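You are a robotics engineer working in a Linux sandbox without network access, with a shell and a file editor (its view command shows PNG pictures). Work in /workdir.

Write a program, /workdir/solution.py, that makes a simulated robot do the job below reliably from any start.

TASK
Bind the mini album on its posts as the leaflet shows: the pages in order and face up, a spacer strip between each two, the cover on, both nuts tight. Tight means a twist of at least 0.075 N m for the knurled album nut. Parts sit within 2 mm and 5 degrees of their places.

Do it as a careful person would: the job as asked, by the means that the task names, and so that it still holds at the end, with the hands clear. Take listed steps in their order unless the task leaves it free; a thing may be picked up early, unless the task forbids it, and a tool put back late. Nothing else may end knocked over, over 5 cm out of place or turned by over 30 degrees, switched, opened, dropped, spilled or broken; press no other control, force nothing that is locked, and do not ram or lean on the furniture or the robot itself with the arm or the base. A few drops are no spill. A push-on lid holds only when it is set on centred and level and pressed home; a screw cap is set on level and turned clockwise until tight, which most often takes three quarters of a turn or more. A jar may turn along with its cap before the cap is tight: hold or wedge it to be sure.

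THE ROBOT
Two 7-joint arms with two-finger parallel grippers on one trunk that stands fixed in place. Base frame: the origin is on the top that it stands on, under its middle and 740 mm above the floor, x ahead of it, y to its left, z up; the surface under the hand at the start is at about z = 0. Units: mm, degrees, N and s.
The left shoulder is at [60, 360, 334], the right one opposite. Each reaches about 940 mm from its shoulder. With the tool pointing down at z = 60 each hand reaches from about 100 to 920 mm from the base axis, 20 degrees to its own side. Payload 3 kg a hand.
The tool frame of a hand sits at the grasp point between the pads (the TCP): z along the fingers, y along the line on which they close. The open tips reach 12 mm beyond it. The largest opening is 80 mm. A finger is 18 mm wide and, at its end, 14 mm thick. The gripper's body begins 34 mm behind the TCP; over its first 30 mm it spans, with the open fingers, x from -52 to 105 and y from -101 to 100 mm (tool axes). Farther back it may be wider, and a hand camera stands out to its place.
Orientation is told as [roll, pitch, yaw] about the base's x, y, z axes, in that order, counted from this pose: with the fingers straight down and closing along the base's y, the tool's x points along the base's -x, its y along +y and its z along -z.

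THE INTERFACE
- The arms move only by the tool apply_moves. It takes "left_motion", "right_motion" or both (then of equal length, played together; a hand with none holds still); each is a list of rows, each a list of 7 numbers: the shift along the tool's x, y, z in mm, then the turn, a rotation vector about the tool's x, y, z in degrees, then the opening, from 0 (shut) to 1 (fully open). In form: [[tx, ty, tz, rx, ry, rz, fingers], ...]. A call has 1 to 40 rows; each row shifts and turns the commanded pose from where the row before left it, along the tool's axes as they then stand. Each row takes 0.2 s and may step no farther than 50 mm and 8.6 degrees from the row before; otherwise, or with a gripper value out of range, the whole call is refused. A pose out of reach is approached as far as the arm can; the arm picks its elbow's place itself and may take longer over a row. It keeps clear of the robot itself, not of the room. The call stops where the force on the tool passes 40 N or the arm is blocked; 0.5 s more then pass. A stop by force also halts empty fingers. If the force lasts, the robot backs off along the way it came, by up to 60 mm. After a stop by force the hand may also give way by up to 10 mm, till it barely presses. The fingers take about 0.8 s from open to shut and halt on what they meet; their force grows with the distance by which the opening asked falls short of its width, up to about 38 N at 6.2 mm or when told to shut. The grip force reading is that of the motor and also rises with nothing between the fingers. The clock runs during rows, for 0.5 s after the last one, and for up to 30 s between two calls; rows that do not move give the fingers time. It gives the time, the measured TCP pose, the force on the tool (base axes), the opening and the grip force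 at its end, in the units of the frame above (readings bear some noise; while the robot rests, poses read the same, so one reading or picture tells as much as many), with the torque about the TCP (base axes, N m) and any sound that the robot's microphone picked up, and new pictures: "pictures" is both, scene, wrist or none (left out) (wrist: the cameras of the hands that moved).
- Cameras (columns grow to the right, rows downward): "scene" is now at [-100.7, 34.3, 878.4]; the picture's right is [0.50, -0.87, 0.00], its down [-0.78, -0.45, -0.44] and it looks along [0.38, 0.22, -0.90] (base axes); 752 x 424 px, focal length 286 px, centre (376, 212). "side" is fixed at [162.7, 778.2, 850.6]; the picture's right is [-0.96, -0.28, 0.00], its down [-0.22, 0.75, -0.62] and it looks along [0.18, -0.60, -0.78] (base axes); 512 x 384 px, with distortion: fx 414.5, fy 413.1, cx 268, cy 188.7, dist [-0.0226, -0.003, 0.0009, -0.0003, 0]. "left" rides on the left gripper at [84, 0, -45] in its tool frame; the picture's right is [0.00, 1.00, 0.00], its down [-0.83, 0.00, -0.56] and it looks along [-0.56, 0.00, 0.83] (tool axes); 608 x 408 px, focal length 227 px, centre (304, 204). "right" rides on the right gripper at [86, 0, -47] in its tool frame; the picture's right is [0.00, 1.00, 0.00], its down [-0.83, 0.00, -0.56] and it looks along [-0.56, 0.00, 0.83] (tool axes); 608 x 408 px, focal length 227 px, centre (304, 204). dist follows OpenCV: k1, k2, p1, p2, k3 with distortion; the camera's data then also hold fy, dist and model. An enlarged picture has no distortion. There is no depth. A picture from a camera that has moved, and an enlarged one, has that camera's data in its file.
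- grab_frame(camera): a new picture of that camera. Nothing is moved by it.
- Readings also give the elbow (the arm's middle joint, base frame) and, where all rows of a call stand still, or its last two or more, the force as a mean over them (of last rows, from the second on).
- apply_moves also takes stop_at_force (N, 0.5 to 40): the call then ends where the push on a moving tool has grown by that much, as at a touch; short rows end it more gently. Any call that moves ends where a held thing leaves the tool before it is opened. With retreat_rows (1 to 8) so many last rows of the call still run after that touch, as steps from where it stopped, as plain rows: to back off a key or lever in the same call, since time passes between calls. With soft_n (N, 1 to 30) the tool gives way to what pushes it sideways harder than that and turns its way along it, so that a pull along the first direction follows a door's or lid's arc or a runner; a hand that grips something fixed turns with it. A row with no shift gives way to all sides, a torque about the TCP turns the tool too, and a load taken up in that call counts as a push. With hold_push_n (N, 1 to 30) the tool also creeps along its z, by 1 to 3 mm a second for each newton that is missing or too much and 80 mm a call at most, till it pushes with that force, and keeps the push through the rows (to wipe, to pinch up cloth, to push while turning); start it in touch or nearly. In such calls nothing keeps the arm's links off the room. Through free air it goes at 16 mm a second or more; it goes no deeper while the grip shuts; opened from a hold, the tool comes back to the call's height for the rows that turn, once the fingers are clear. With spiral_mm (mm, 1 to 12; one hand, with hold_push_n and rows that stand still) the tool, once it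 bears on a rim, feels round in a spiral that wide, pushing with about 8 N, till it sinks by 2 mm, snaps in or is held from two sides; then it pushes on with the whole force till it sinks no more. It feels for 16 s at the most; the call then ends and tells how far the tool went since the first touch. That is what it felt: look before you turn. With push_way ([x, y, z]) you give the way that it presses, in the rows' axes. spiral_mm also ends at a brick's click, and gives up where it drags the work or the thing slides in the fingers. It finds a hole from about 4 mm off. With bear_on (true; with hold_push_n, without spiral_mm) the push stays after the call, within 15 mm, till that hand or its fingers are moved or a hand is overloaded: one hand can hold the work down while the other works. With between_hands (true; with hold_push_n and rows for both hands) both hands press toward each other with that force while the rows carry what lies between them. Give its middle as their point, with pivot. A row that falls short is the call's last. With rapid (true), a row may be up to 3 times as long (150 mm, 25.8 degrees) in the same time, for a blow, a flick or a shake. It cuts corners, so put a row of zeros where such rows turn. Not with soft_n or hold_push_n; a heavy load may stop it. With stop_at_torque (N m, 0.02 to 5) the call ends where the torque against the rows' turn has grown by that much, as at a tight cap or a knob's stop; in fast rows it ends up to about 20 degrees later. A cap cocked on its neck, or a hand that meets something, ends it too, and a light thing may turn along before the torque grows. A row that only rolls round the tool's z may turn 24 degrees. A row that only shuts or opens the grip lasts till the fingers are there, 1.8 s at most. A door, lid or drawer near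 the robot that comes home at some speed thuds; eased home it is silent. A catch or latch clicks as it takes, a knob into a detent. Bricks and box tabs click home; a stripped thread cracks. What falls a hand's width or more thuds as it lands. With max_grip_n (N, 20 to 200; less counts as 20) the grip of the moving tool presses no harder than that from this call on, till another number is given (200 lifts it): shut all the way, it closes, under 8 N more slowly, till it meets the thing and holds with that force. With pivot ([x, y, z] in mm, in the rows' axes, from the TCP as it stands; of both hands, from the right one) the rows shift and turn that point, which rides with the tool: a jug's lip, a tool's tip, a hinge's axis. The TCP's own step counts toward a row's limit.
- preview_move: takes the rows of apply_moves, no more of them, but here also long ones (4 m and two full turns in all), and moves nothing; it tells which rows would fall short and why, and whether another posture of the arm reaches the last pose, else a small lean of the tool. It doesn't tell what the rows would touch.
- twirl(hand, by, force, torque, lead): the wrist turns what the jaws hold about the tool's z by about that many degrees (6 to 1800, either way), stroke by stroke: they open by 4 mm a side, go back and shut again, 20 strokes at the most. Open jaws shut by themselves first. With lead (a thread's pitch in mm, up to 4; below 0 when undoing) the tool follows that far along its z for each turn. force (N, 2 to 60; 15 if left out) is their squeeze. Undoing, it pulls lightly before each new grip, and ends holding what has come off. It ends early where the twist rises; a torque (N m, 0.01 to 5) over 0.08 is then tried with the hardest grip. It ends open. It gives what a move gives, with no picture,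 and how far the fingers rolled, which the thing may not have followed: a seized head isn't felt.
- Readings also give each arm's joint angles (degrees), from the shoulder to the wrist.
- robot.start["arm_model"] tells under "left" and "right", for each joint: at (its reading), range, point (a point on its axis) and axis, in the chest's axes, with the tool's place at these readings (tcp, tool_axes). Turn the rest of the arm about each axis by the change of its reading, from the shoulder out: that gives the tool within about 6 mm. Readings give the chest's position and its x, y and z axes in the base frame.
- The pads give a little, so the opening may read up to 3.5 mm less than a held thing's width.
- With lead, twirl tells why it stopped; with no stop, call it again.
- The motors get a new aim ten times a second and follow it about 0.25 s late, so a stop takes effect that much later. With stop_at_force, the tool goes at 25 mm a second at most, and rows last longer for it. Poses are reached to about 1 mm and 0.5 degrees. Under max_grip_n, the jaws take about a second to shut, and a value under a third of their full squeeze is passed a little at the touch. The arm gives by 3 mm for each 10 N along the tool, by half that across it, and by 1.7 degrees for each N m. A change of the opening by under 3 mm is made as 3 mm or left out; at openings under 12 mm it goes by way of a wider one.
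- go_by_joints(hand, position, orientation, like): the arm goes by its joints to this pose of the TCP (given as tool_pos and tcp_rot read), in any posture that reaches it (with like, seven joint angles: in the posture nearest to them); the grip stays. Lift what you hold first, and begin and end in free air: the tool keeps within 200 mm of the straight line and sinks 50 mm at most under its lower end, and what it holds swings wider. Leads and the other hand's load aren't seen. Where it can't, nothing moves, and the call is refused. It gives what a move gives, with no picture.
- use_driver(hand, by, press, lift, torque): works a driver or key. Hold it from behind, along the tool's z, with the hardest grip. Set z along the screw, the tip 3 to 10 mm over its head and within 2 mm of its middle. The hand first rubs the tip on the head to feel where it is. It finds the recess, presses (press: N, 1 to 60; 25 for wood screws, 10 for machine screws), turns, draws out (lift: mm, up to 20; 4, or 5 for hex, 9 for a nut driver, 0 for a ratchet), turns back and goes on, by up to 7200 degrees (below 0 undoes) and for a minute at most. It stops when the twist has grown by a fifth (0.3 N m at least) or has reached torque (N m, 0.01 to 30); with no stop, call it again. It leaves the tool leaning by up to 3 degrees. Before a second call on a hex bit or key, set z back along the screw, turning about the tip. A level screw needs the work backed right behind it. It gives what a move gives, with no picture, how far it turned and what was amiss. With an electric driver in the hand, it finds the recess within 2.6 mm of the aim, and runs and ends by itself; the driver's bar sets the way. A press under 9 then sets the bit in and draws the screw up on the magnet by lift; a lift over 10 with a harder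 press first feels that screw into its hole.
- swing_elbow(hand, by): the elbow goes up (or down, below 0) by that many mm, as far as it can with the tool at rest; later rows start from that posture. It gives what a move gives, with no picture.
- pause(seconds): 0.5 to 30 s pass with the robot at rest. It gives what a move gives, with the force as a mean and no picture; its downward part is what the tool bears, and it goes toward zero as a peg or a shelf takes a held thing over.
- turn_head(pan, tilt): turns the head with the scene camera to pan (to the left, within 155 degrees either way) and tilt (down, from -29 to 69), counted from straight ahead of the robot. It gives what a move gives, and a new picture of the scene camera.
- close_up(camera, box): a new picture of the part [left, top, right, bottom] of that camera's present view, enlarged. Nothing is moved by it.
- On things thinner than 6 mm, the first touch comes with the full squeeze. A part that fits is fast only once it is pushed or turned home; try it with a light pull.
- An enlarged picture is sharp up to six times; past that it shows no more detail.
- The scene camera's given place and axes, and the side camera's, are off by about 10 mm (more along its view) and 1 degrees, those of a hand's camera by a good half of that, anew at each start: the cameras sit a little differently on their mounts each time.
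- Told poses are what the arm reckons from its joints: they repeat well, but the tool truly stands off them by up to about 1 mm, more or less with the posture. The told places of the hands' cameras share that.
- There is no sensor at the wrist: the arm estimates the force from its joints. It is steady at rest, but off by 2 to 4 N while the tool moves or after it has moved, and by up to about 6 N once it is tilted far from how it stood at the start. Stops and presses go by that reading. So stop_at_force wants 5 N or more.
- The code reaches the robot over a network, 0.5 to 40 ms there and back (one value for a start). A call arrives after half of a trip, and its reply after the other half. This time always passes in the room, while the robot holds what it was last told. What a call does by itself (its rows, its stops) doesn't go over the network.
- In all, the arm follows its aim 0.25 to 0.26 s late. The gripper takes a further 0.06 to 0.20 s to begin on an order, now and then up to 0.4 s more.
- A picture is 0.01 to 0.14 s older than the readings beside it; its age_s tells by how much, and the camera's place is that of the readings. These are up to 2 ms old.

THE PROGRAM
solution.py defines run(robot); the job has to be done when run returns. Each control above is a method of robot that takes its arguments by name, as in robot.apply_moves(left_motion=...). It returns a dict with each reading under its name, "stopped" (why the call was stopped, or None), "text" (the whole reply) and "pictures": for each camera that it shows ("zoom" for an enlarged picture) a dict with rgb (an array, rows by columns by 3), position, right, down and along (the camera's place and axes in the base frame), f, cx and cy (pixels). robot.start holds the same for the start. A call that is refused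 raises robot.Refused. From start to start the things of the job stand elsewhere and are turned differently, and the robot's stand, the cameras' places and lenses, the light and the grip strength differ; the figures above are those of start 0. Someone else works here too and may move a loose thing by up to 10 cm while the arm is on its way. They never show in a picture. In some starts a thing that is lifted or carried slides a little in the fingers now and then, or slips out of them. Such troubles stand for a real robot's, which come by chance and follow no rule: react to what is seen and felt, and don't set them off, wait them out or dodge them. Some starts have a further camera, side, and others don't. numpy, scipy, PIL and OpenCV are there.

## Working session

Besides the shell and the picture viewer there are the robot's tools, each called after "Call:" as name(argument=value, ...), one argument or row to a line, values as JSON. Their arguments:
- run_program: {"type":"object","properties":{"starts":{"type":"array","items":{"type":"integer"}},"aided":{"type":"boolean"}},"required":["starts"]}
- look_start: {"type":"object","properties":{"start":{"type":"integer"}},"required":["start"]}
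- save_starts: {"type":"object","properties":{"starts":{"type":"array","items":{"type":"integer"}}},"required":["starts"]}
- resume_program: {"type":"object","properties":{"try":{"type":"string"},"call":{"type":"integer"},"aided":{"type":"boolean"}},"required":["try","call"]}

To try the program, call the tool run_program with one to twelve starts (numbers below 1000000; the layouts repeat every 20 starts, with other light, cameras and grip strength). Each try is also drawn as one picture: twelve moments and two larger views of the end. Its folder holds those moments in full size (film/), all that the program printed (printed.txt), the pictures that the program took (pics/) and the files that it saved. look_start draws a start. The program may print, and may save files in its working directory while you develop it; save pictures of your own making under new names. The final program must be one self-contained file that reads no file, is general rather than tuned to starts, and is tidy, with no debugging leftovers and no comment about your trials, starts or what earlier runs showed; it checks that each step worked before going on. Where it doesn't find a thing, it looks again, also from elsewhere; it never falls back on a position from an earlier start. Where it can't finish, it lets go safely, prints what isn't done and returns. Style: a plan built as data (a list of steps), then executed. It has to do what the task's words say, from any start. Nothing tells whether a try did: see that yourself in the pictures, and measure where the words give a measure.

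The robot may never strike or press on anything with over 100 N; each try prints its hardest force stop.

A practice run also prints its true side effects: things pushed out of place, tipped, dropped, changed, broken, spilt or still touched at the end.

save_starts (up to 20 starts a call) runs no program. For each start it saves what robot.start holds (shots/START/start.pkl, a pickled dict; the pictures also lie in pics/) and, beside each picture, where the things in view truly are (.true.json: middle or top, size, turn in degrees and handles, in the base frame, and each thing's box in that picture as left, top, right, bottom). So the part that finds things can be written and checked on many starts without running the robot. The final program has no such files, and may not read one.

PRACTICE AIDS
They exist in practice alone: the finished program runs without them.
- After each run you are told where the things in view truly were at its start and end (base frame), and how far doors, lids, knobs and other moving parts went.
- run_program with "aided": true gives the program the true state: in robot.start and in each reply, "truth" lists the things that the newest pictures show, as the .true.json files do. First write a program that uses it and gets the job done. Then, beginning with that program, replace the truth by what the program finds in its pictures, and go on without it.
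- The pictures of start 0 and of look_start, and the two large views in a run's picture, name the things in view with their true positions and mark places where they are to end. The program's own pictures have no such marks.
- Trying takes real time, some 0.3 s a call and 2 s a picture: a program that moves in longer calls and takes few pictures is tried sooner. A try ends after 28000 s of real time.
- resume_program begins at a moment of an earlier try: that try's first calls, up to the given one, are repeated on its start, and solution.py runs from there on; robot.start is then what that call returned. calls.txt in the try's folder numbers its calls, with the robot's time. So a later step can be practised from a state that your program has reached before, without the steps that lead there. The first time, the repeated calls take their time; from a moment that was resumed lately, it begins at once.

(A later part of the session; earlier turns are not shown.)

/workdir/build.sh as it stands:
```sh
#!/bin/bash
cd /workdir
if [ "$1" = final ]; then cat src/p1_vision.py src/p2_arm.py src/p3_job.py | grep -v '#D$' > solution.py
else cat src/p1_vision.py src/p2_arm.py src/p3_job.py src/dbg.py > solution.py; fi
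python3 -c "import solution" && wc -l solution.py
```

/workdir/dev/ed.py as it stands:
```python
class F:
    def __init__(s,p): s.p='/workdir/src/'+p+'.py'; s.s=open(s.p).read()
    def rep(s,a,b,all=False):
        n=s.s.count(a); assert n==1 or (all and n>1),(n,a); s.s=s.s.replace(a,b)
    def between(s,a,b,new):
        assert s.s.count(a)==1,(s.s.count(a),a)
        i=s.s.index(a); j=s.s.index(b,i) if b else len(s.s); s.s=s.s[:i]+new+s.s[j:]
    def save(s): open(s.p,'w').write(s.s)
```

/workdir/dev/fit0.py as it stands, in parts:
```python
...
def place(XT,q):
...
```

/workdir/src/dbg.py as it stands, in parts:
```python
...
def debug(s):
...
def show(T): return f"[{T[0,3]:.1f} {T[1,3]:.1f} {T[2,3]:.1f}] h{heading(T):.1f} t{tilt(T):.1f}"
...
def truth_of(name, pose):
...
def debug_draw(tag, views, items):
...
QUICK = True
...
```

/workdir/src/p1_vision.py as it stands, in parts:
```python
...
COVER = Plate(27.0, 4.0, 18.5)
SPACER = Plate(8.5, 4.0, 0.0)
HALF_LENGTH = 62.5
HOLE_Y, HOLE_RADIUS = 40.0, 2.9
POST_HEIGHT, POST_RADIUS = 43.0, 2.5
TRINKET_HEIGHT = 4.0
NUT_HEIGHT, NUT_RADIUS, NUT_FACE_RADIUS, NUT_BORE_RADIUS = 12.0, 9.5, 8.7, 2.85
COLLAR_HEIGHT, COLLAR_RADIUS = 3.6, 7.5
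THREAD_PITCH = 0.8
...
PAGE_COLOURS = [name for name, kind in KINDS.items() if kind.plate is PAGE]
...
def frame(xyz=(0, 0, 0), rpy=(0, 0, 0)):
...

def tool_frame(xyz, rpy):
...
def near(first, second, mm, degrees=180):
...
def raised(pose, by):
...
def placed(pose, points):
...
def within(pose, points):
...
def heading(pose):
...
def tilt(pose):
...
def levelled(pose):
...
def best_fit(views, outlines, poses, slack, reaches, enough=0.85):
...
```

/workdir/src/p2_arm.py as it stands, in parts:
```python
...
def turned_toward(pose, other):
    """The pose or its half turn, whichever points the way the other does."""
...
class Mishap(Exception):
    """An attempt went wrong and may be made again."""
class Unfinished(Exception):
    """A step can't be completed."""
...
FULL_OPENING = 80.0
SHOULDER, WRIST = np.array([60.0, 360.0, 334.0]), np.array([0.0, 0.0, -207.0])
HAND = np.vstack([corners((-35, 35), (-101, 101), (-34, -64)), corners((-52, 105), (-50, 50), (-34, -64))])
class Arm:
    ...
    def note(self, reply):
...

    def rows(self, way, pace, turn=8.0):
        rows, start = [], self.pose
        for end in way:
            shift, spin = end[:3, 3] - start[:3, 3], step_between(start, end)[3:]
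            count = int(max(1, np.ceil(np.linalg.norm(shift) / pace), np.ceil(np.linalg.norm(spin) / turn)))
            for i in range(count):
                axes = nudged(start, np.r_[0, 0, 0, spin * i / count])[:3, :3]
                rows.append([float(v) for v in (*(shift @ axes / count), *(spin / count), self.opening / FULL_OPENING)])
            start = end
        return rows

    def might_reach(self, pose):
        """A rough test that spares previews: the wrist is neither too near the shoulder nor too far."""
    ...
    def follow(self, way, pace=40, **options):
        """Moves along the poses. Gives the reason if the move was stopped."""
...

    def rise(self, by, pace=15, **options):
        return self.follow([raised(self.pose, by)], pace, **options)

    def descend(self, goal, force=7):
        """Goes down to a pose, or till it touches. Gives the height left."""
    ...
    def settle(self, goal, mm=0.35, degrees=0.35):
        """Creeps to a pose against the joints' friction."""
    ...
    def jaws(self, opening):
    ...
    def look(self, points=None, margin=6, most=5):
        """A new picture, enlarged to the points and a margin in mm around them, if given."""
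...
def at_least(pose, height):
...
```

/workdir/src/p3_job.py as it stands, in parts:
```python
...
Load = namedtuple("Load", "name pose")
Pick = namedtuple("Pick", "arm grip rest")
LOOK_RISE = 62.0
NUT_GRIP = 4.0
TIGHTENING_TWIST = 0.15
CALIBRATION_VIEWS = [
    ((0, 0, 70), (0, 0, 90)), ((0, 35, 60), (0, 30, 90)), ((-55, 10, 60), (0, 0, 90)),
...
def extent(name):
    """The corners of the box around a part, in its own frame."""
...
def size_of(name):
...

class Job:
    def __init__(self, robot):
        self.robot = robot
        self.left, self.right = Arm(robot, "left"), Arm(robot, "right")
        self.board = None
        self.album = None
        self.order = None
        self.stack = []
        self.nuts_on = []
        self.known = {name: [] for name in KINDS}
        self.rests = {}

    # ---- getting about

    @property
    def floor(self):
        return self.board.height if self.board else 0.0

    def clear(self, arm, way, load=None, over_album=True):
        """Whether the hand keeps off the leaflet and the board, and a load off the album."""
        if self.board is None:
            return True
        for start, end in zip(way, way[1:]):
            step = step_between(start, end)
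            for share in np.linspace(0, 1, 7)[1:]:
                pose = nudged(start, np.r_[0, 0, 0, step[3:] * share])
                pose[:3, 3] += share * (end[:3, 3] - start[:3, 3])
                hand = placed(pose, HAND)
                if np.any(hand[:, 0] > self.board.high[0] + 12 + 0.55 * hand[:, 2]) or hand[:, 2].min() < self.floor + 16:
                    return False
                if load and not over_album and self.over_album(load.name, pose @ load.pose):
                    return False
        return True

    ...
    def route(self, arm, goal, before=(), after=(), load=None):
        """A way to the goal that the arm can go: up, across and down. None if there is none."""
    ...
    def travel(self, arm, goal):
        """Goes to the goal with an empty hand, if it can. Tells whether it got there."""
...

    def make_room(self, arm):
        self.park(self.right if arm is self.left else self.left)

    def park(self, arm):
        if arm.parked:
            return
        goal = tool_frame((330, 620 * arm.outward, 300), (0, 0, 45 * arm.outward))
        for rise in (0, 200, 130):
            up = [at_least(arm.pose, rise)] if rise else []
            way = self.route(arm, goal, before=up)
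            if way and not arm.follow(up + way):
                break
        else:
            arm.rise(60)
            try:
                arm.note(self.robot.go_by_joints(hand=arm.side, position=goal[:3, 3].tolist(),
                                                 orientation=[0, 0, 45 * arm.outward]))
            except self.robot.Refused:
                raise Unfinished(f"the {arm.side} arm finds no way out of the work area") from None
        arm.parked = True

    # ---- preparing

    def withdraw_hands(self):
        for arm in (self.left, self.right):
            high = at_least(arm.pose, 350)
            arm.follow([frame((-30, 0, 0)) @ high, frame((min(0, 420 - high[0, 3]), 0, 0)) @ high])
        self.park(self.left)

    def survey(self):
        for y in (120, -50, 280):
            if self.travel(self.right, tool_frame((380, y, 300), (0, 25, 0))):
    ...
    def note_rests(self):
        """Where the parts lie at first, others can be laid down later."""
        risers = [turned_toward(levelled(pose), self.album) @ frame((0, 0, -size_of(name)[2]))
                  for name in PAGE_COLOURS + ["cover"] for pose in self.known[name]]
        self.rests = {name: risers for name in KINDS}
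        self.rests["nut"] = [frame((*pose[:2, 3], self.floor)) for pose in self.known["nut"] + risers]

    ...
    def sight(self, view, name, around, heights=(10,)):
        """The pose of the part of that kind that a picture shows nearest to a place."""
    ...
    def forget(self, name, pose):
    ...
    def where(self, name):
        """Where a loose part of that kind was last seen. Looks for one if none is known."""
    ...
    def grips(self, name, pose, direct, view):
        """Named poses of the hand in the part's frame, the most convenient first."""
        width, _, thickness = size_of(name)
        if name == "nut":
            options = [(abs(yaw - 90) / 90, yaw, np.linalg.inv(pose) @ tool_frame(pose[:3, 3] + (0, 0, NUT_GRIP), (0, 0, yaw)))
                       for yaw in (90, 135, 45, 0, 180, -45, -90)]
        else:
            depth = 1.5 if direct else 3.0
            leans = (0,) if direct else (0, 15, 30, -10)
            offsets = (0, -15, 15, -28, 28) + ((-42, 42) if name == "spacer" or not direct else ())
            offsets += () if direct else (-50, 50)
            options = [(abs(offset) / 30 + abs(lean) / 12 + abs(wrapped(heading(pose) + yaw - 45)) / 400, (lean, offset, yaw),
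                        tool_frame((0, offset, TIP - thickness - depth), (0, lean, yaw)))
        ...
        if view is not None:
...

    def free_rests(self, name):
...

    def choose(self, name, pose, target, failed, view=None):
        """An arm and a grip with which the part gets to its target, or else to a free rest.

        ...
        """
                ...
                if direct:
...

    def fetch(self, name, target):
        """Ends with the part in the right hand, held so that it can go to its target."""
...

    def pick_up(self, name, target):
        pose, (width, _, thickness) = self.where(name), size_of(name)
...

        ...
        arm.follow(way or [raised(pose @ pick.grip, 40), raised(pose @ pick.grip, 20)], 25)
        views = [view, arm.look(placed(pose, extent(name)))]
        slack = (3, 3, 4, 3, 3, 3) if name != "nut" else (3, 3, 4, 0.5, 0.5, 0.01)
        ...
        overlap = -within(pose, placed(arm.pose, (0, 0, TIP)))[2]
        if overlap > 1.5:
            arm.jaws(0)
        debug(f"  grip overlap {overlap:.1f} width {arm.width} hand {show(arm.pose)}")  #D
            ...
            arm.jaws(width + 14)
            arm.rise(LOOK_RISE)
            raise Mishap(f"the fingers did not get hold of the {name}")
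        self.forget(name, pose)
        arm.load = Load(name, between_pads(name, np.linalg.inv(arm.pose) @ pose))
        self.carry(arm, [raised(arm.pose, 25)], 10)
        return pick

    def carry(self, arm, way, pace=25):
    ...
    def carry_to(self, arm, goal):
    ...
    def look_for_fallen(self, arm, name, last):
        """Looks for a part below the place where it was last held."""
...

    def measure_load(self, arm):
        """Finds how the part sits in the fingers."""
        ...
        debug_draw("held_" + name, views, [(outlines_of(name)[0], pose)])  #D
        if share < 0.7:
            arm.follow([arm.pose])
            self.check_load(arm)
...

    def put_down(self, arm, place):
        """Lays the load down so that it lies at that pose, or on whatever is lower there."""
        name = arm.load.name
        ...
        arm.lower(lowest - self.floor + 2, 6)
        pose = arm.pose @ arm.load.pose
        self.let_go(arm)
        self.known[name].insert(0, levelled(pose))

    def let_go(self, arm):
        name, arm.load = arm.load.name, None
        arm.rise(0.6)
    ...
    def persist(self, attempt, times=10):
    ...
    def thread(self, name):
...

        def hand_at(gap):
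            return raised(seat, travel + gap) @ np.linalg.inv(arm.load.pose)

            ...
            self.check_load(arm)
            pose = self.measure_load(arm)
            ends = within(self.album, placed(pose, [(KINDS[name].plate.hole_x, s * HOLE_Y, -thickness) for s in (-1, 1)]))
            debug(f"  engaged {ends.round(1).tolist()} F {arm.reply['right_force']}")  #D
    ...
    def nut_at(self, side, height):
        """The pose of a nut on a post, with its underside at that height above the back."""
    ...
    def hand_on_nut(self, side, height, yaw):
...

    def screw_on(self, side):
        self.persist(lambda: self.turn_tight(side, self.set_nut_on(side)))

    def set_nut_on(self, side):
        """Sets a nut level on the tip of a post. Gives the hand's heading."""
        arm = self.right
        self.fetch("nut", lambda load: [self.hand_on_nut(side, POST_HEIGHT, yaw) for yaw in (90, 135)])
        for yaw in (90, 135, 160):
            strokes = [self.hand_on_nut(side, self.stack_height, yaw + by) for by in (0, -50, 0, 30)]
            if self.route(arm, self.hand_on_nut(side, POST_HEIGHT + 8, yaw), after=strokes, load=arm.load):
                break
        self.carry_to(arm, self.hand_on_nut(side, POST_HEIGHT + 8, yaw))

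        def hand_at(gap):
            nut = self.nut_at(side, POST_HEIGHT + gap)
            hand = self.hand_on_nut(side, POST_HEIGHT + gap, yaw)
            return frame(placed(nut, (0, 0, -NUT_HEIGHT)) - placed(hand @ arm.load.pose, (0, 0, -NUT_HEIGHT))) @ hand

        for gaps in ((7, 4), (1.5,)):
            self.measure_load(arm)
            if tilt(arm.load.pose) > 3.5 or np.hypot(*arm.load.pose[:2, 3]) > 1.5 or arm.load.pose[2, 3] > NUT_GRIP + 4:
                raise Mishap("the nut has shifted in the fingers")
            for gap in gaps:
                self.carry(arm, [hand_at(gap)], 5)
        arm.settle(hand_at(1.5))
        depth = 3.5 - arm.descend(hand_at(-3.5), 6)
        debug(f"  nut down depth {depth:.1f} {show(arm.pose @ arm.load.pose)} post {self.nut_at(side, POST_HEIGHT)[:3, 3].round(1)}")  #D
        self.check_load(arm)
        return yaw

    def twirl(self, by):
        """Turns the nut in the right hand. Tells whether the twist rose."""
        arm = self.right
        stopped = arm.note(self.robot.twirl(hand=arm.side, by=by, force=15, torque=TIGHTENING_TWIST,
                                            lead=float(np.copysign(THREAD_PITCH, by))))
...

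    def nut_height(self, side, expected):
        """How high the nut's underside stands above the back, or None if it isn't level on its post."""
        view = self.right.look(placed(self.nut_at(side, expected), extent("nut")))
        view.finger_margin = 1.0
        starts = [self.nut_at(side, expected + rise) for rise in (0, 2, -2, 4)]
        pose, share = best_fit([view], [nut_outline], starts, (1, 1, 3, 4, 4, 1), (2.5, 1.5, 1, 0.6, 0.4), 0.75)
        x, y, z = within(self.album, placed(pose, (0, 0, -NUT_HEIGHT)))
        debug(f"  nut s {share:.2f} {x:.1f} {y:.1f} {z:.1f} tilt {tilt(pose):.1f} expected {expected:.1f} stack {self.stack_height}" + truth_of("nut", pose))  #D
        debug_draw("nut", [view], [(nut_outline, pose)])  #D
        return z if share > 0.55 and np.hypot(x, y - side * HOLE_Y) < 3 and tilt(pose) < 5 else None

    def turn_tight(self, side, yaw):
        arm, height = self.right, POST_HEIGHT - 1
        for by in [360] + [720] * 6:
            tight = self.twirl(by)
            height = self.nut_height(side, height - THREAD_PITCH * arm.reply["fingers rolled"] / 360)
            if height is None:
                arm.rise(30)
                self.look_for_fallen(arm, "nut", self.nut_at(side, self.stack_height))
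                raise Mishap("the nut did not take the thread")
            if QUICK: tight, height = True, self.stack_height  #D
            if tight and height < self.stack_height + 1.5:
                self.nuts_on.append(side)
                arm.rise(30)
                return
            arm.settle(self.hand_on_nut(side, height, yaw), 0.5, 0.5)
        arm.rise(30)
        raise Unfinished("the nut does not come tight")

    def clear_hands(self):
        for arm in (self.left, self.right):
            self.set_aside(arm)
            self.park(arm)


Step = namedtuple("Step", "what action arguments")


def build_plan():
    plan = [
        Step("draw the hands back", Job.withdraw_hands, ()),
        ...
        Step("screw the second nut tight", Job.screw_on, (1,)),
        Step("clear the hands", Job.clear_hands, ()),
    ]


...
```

```bash
cd /workdir; python3 - <<'E'
exec(open('/workdir/dev/ed.py').read())
f=F('p2_arm')
f.rep('''    def rows(self, way, pace, turn=8.0):''','''    @property
    def twisted(self):
        """Whether the upper arm has rolled far from the posture with the elbow straight up."""
        return abs(self.reply[self.side + "_joint angles"][2]) > 55

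    def rows(self, way, pace, turn=8.0):''')
f.rep('''    def rise(self, by, pace=15, **options):''','''    def go_by_joints(self, goal):
        """Goes to an upright pose, into the posture with the elbow straight up. Tells whether it could."""
        x, y = goal[:2, 3] - SHOULDER[:2] * (1, self.outward)
        bearing, yaw = float(np.degrees(np.arctan2(y, x))), float(heading(goal))
        like = [-self.outward * bearing, 0, 0, 130, 0, 50, self.outward * (yaw - bearing)]
        try:
            self.note(self.robot.go_by_joints(hand=self.side, position=goal[:3, 3].tolist(),
                                              orientation=[0, 0, yaw], like=like))
        except self.robot.Refused:
            debug(f"    go_by_joints {self.side} refused {sys.exc_info()[1]} from {show(self.pose)} {self.reply[self.side + '_joint angles']}")  #D
            return False
        debug(f"    by joints {self.side} {show(self.pose)} {self.reply[self.side + '_joint angles']} {self.reply['stopped']}")  #D
        self.parked = False
        return near(self.pose, goal, 20)

    def raise_elbow(self):
        try:
            self.note(self.robot.swing_elbow(hand=self.side, by=200))
        except self.robot.Refused:
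            debug(f"    swing refused {sys.exc_info()[1]}")  #D
            pass

    def rise(self, by, pace=15, **options):''')
f.save()

f=F('p3_job')
f.rep('''TIGHTENING_TWIST = 0.15
''','''# Degrees and N m. Weaker fingers slip before the first twist is reached; the last is still tight.
TWIRLS = [(360, 0.15), (720, 0.15), (720, 0.15), (720, 0.15), (360, 0.125), (360, 0.105), (720, 0.105)]
''')
f.rep('''                    return False
                if load and not''','''                    return False
                if any(hand_meets(pose, self.nut_at(side, self.stack_height)[:3, 3]) for side in self.nuts_on):
                    return False
                if load and not''')
f.rep('''Whether the hand keeps off the leaflet and the board, and a load off the album.''','''Whether the hand keeps off the leaflet, the board and the nuts, and a load off the album.''')
f.rep('''class Job:
''','''def hand_meets(pose, top):
    """Whether the gripper's body comes down on a nut whose top is at that place."""
    local = within(pose, top)
    gaps = [np.linalg.norm(local[:2] - np.clip(local[:2], box.min(0), box.max(0))) for box in np.split(HAND[:, :2], 2)]
    return local[2] < HAND[:, 2].max() + 3 and min(gaps) < NUT_RADIUS


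class Job:
''')
f.rep('''        self.rests = {}
''','''        self.rests = {}
        self.bad_grips = set()
''')
f.between('''    def make_room(self, arm):''','''    # ---- preparing''','''    def make_room(self, arm):
        """Parks the other arm, and sees to it that this one starts from a good posture."""
        self.park(self.right if arm is self.left else self.left)
        if arm is self.left and arm.twisted:
            self.park(arm)
        elif arm is self.right and (arm.twisted or arm.parked):
            self.get_ready(arm)

    def get_ready(self, arm):
        """Brings the hand to where the upper arm stands upright, and untwists the arm there."""
        ready = tool_frame((410, -110 * arm.outward, 280), (0, 0, -45 * arm.outward))
        if not arm.parked:
            arm.follow(self.route(arm, ready) or [at_least(arm.pose, self.floor + 170)])
            if arm.twisted:
                arm.raise_elbow()
        if arm.parked or arm.twisted:
            arm.go_by_joints(ready)

    def park(self, arm):
        if arm.parked:
            return
        if arm.twisted or arm.pose[2, 3] < 330:
            self.get_ready(arm)
        goal = tool_frame((330, 620 * arm.outward, 300), (0, 0, 45 * arm.outward))
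        if not arm.go_by_joints(goal):
            way = self.route(arm, goal)
            if way is None or arm.follow(way):
                raise Unfinished(f"the {arm.side} arm finds no way out of the work area")
        arm.parked = True

''')
f.rep('''            offsets = (0, -15, 15, -28, 28) + ((-42, 42) if name == "spacer" or not direct else ())
            offsets += () if direct else (-50, 50)
''','''            offsets = (0, -9, 9, -43, 43) if name == "spacer" else (0, -15, 15, -28, 28)
            offsets += () if direct else (-50, 50)
''')
f.rep('''        risers = [turned_toward(levelled(pose), self.album) @ frame((0, 0, -size_of(name)[2]))
                  for name in PAGE_COLOURS + ["cover"] for pose in self.known[name]]
''','''        risers = [frame((*pose[:2, 3], self.floor + RISER_HEIGHT), (0, 0, heading(turned_toward(pose, self.album))))
                  for name in PAGE_COLOURS + ["cover"] for pose in self.known[name]]
''')
f.between('''    def choose(self''','''    def fetch(self''','''    def choose(self, name, pose, target, verdicts, view):
        """An arm and a grip with which the part gets to its target, or else to a free rest.

        What is found out about each grip is kept in verdicts.
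        """
        rests = sorted(self.free_rests(name), key=lambda rest: np.linalg.norm(rest[:2, 3] - (350, 0)))[:2]
        for arm, direct in ((self.right, True), (self.left, False), (self.right, False)):
            for label, grip in self.grips(name, pose, direct, view):
                key, load = (arm.side, direct, label), Load(name, np.linalg.inv(grip))
                if key not in verdicts:
                    yaws = (0, 180, -20, 160) if name == "spacer" else (0, -25, 25, 180)
                    goals = target(load) if direct else [rest @ frame((0, 0, size_of(name)[2]), (0, 0, yaw)) @ grip
                                                         for rest in rests for yaw in yaws]
                    goal = self.reachable_goal(arm, pose @ grip, load, goals)
                    verdicts[key] = None if goal is None else Pick(key, arm, grip, None if direct else goal @ load.pose)
                if verdicts[key]:
                    debug(f"  choice {key} {arm.reply[arm.side + '_joint angles']}")  #D
                    return verdicts[key]._replace(grip=grip)
        return None

    def reachable_goal(self, arm, hand, load, goals):
        """The first of the goals to which the arm can carry what it grips at that pose."""
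        above, goals = raised(hand, LOOK_RISE), [goal for goal in goals if arm.might_reach(goal)]
        if not (goals and arm.might_reach(hand) and arm.might_reach(above)):
            return None
        self.make_room(arm)
        way = self.route(arm, above, after=[hand])
        return next((goal for goal in goals if way and self.route(arm, goal, before=[*way, hand], load=load)), None)

''')
f.rep('''Pick = namedtuple("Pick", "arm grip rest")''','''Pick = namedtuple("Pick", "key arm grip rest")''')
f.between('''    def pick_up(self''','''        views = [view, arm.look(placed(pose, extent(name)))]''','''    def approach(self, name, target):
        """Brings a hand over the part. Gives the grip chosen, the part's pose and the picture of it."""
        pose, verdicts = self.where(name), dict.fromkeys(self.bad_grips)
        pick = self.choose(name, pose, target, verdicts, None)
        for _ in range(4):
            if pick is None:
                self.forget(name, pose)
                self.bad_grips.clear()
                raise Mishap(f"the {name} lies out of reach")
            arm, key = pick.arm, pick.key
            arm.opening = FULL_OPENING
            if not self.travel(arm, raised(pose @ pick.grip, LOOK_RISE)):
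                self.bad_grips.add(key)
                raise Mishap("the way to it was blocked")
            view = arm.look(placed(pose, extent(name)), margin=12)
            seen = self.sight(view, name, pose[:3, 3], (pose[2, 3] - self.floor,))
            if seen is None:
                view = arm.look()
                seen = self.sight(view, name, pose[:3, 3], (10, 30))
            self.forget(name, pose)
            if seen is None:
                raise Mishap(f"the {name} is not where it was")
            seen = turned_toward(seen, pose) if name == "spacer" else seen
            debug(f"  look {name} {show(seen)}" + truth_of(name, seen))  #D
            self.forget(name, seen)
            self.known[name].insert(0, seen)
            stayed, pose = near(seen, pose, 20, 15), seen
            verdicts = verdicts if stayed else {}
            pick = self.choose(name, pose, target, verdicts, view)
            if stayed and pick and pick.arm is arm and near(arm.pose, raised(pose @ pick.grip, LOOK_RISE), 60, 50):
                return pick, pose, view
        raise Mishap(f"the {name} keeps moving")

    def pick_up(self, name, target):
        pick, pose, view = self.approach(name, target)
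        arm, (width, _, thickness) = pick.arm, size_of(name)
        arm.opening = width + 14
        arm.follow([raised(pose @ pick.grip, 45), raised(pose @ pick.grip, 20)], 25)
''')
f.rep('''        if overlap > 1.5:
            arm.jaws(0)''','''        if overlap > (5 if name == "nut" else 1.5):
            arm.jaws(0)''')
f.rep('''            arm.rise(LOOK_RISE)
            raise Mishap(f"the fingers did not get hold of the {name}")
        self.forget(name, pose)
''','''            arm.rise(LOOK_RISE)
            self.bad_grips.add(pick.key)
            raise Mishap(f"the fingers did not get hold of the {name}")
        self.forget(name, pose)
        self.bad_grips.clear()
''')
f.rep('''        if share < 0.7:
            arm.follow([arm.pose])''','''        if share < enough:
            arm.follow([arm.pose])''')
f.rep('''    def measure_load(self, arm):''','''    def measure_load(self, arm, enough=0.7):''')
f.rep('''            pose = self.measure_load(arm)
            ends''','''            pose = self.measure_load(arm, enough=0.55)
            ends''')
f.rep('''        """Lays the load down so that it lies at that pose, or on whatever is lower there."""''','''        """Lays the load down at that pose, or lower, unless something else lies there."""''')
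f.rep('''        pose = arm.pose @ arm.load.pose
        self.let_go(arm)
''','''        pose = arm.pose @ arm.load.pose
        if placed(pose, extent(name))[:, 2].min() > self.floor + RISER_HEIGHT + 2.5:
            self.carry(arm, [raised(arm.pose, 20)], 10)
            raise Mishap("the place to lay it down is taken")
        self.let_go(arm)
''')
f.rep('''    def twirl(self, by):''','''    def twirl(self, by, twist):''')
f.rep('torque=TIGHTENING_TWIST','torque=twist')
f.rep('''        for by in [360] + [720] * 6:
            tight = self.twirl(by)''','''        for by, twist in TWIRLS:
            tight = self.twirl(by, twist)''')
f.save()
f=F('p1_vision')
f.rep('TRINKET_HEIGHT = 4.0\n','TRINKET_HEIGHT, RISER_HEIGHT = 4.0, 8.0\n')
f.save()
E
./build.sh; grep -n "self.floor + RISER\|board.height" src/p3_job.py; for s in 0 4 6 7 9 10 11 12 17 18 19; do grep -h "  back " runs/013_start$s/log.txt | tail -1; done
```

```text
1602 solution.py
63:        return self.board.height if self.board else 0.0
227:                    self.board.height = back[2, 3] - COVER.thickness
237:        risers = [frame((*pose[:2, 3], self.floor + RISER_HEIGHT), (0, 0, heading(turned_toward(pose, self.album))))
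509:        if placed(pose, extent(name))[:, 2].min() > self.floor + RISER_HEIGHT + 2.5:
  back [280.0 170.4 12.0] h0.0 t0.0 posts [298.3 170.5 12.0] h0.0 t0.0 s 0.86
  back [279.6 170.3 11.2] h0.0 t0.0 posts [298.0 170.3 11.2] h-0.0 t0.0 s 0.83
  back [229.5 271.0 11.2] h-0.0 t0.0 posts [248.1 271.1 11.2] h0.0 t0.0 s 0.87
  back [280.4 170.5 10.4] h-0.0 t0.0 posts [298.8 170.6 10.4] h-0.0 t0.0 s 0.91
  back [279.5 169.9 11.2] h0.1 t0.0 posts [297.9 170.1 11.2] h0.1 t0.0 s 0.80
  back [280.4 170.4 11.3] h-0.0 t0.0 posts [298.7 170.6 11.3] h-0.0 t0.0 s 0.83
  back [279.4 170.7 11.3] h-0.0 t0.0 posts [297.8 170.8 11.3] h-0.1 t0.0 s 0.83
  back [279.0 170.6 11.4] h0.1 t0.0 posts [297.4 170.6 11.4] h0.0 t0.0 s 0.83
  back [230.9 219.2 11.2] h-0.1 t0.0 posts [249.4 219.0 11.2] h-0.0 t0.0 s 0.87
  back [229.2 219.9 11.0] h0.0 t0.0 posts [247.6 219.9 11.0] h-0.0 t0.0 s 0.84
  back [229.8 69.5 10.9] h-0.0 t0.0 posts [248.2 69.7 10.9] h-0.0 t0.0 s 0.84
```

```bash
cd /workdir; python3 - <<'E'
exec(open('/workdir/dev/ed.py').read())
f=F('p1_vision')
f.rep('HALF_LENGTH = 62.5\n','HALF_LENGTH, BACK_THICKNESS = 62.5, 5.0\n')
f.save()
f=F('p3_job')
f.rep('back[2, 3] - COVER.thickness','back[2, 3] - BACK_THICKNESS')
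f.between('''    def screw_on(self, side):''','''        def hand_at(gap):
            nut =''','''    def screw_on(self, side):
        self.persist(lambda: self.turn_tight(side, self.set_nut_on(side), POST_HEIGHT - 1))
        self.nuts_on.append(side)

    def retighten(self, side):
        """Tightening one nut can ease the other."""
        if QUICK: return  #D
        arm = self.right
        arm.opening = 2 * NUT_RADIUS + 12
        self.make_room(arm)
        yaw = self.twirling_yaw(side)
        if not self.travel(arm, self.hand_on_nut(side, self.stack_height + 15, yaw)):
            raise Unfinished("the way to the nut was blocked")
        arm.descend(self.hand_on_nut(side, self.stack_height, yaw))
        arm.settle(self.hand_on_nut(side, self.stack_height, yaw), 0.5, 0.5)
        self.turn_tight(side, yaw, self.stack_height)

    def twirling_yaw(self, side):
        """A heading of the hand over a post that leaves the wrist room for its strokes."""
        for yaw in (90, 135, 160):
            strokes = [self.hand_on_nut(side, self.stack_height, yaw + by) for by in (0, -50, 0, 30)]
            if self.route(self.right, self.hand_on_nut(side, POST_HEIGHT + 8, yaw), after=strokes, load=self.right.load):
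                return yaw
        return 135

    def set_nut_on(self, side):
        """Sets a nut level on the tip of a post. Gives the hand's heading."""
        arm = self.right
        self.fetch("nut", lambda load: [self.hand_on_nut(side, POST_HEIGHT, yaw) for yaw in (90, 135)])
        yaw = self.twirling_yaw(side)
        self.carry_to(arm, self.hand_on_nut(side, POST_HEIGHT + 8, yaw))

''')
f.rep('''        depth = 3.5 - arm.descend(hand_at(-3.5), 6)
        debug(f"  nut down depth {depth:.1f} {show''','''        arm.descend(hand_at(-3.5), 6)
        debug(f"  nut down {show''')
f.between('''    def nut_height(self''','''    def clear_hands''','''    def nut_height(self, side, expected):
        """How high the nut's underside stands above the back, or None if it isn't on its post."""
        arm = self.right
        for rise in (0, 20):
            if rise:
                arm.rise(rise)
            view = arm.look(placed(self.nut_at(side, expected), extent("nut")))
            view.finger_margin = 1.0
            starts = [self.nut_at(side, expected + off) for off in (0, 2, -2, 4)]
            pose, share = best_fit([view], [nut_outline], starts, (1, 1, 3, 4, 4, 1), (2.5, 1.5, 1, 0.6, 0.4), 0.75)
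            x, y, z = within(self.album, placed(pose, (0, 0, -NUT_HEIGHT)))
            debug(f"  nut s {share:.2f} {x:.1f} {y:.1f} {z:.1f} tilt {tilt(pose):.1f} expected {expected:.1f} stack {self.stack_height}" + truth_of("nut", pose))  #D
            debug_draw("nut", [view], [(nut_outline, pose)])  #D
            if share > 0.5 and np.hypot(x, y - side * HOLE_Y) < 3:
                return z
        return None

    def turn_tight(self, side, yaw, height):
        """Runs the nut down its post till it bears on the cover and the twist rises."""
        arm, jams = self.right, 0
        for by, twist in TWIRLS:
            tight = self.twirl(by, twist)
            height = self.nut_height(side, max(self.stack_height, height - THREAD_PITCH * arm.reply["fingers rolled"] / 360))
            if height is None:
                self.look_for_fallen(arm, "nut", self.nut_at(side, self.stack_height))
                raise Mishap("the nut did not take the thread")
            if QUICK: tight, height = True, self.stack_height  #D
            if tight and height < self.stack_height + 1.5:
                arm.rise(30)
                return
            arm.settle(self.hand_on_nut(side, height, yaw), 0.5, 0.5)
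            jams = jams + 1 if tight else 0
            if jams == 2:
                break
        if height < self.stack_height + 1.5:
            arm.rise(30)
            raise Unfinished("the nut does not come tight")
        self.take_nut_off(side, height)
        raise Mishap("the nut does not run down its post")

    def take_nut_off(self, side, height):
        arm = self.right
        self.twirl(-min(1800, 360 * (POST_HEIGHT + 1 - height) / THREAD_PITCH), 0.15)
        if arm.width > 2 * NUT_RADIUS + 1:
            arm.rise(30)
            raise Unfinished("the nut is jammed on its post")
        arm.opening, arm.load = 0, Load("nut", np.linalg.inv(tool_frame((0, 0, NUT_GRIP), (0, 0, 0))))
        self.carry(arm, [raised(arm.pose, 12)], 5)

''')
f.rep('''        Step("clear the hands"''','''        Step("make sure the first nut is still tight", Job.retighten, (-1,)),
        Step("clear the hands"''')
f.save()
E
./build.sh
```

```text
1642 solution.py
```

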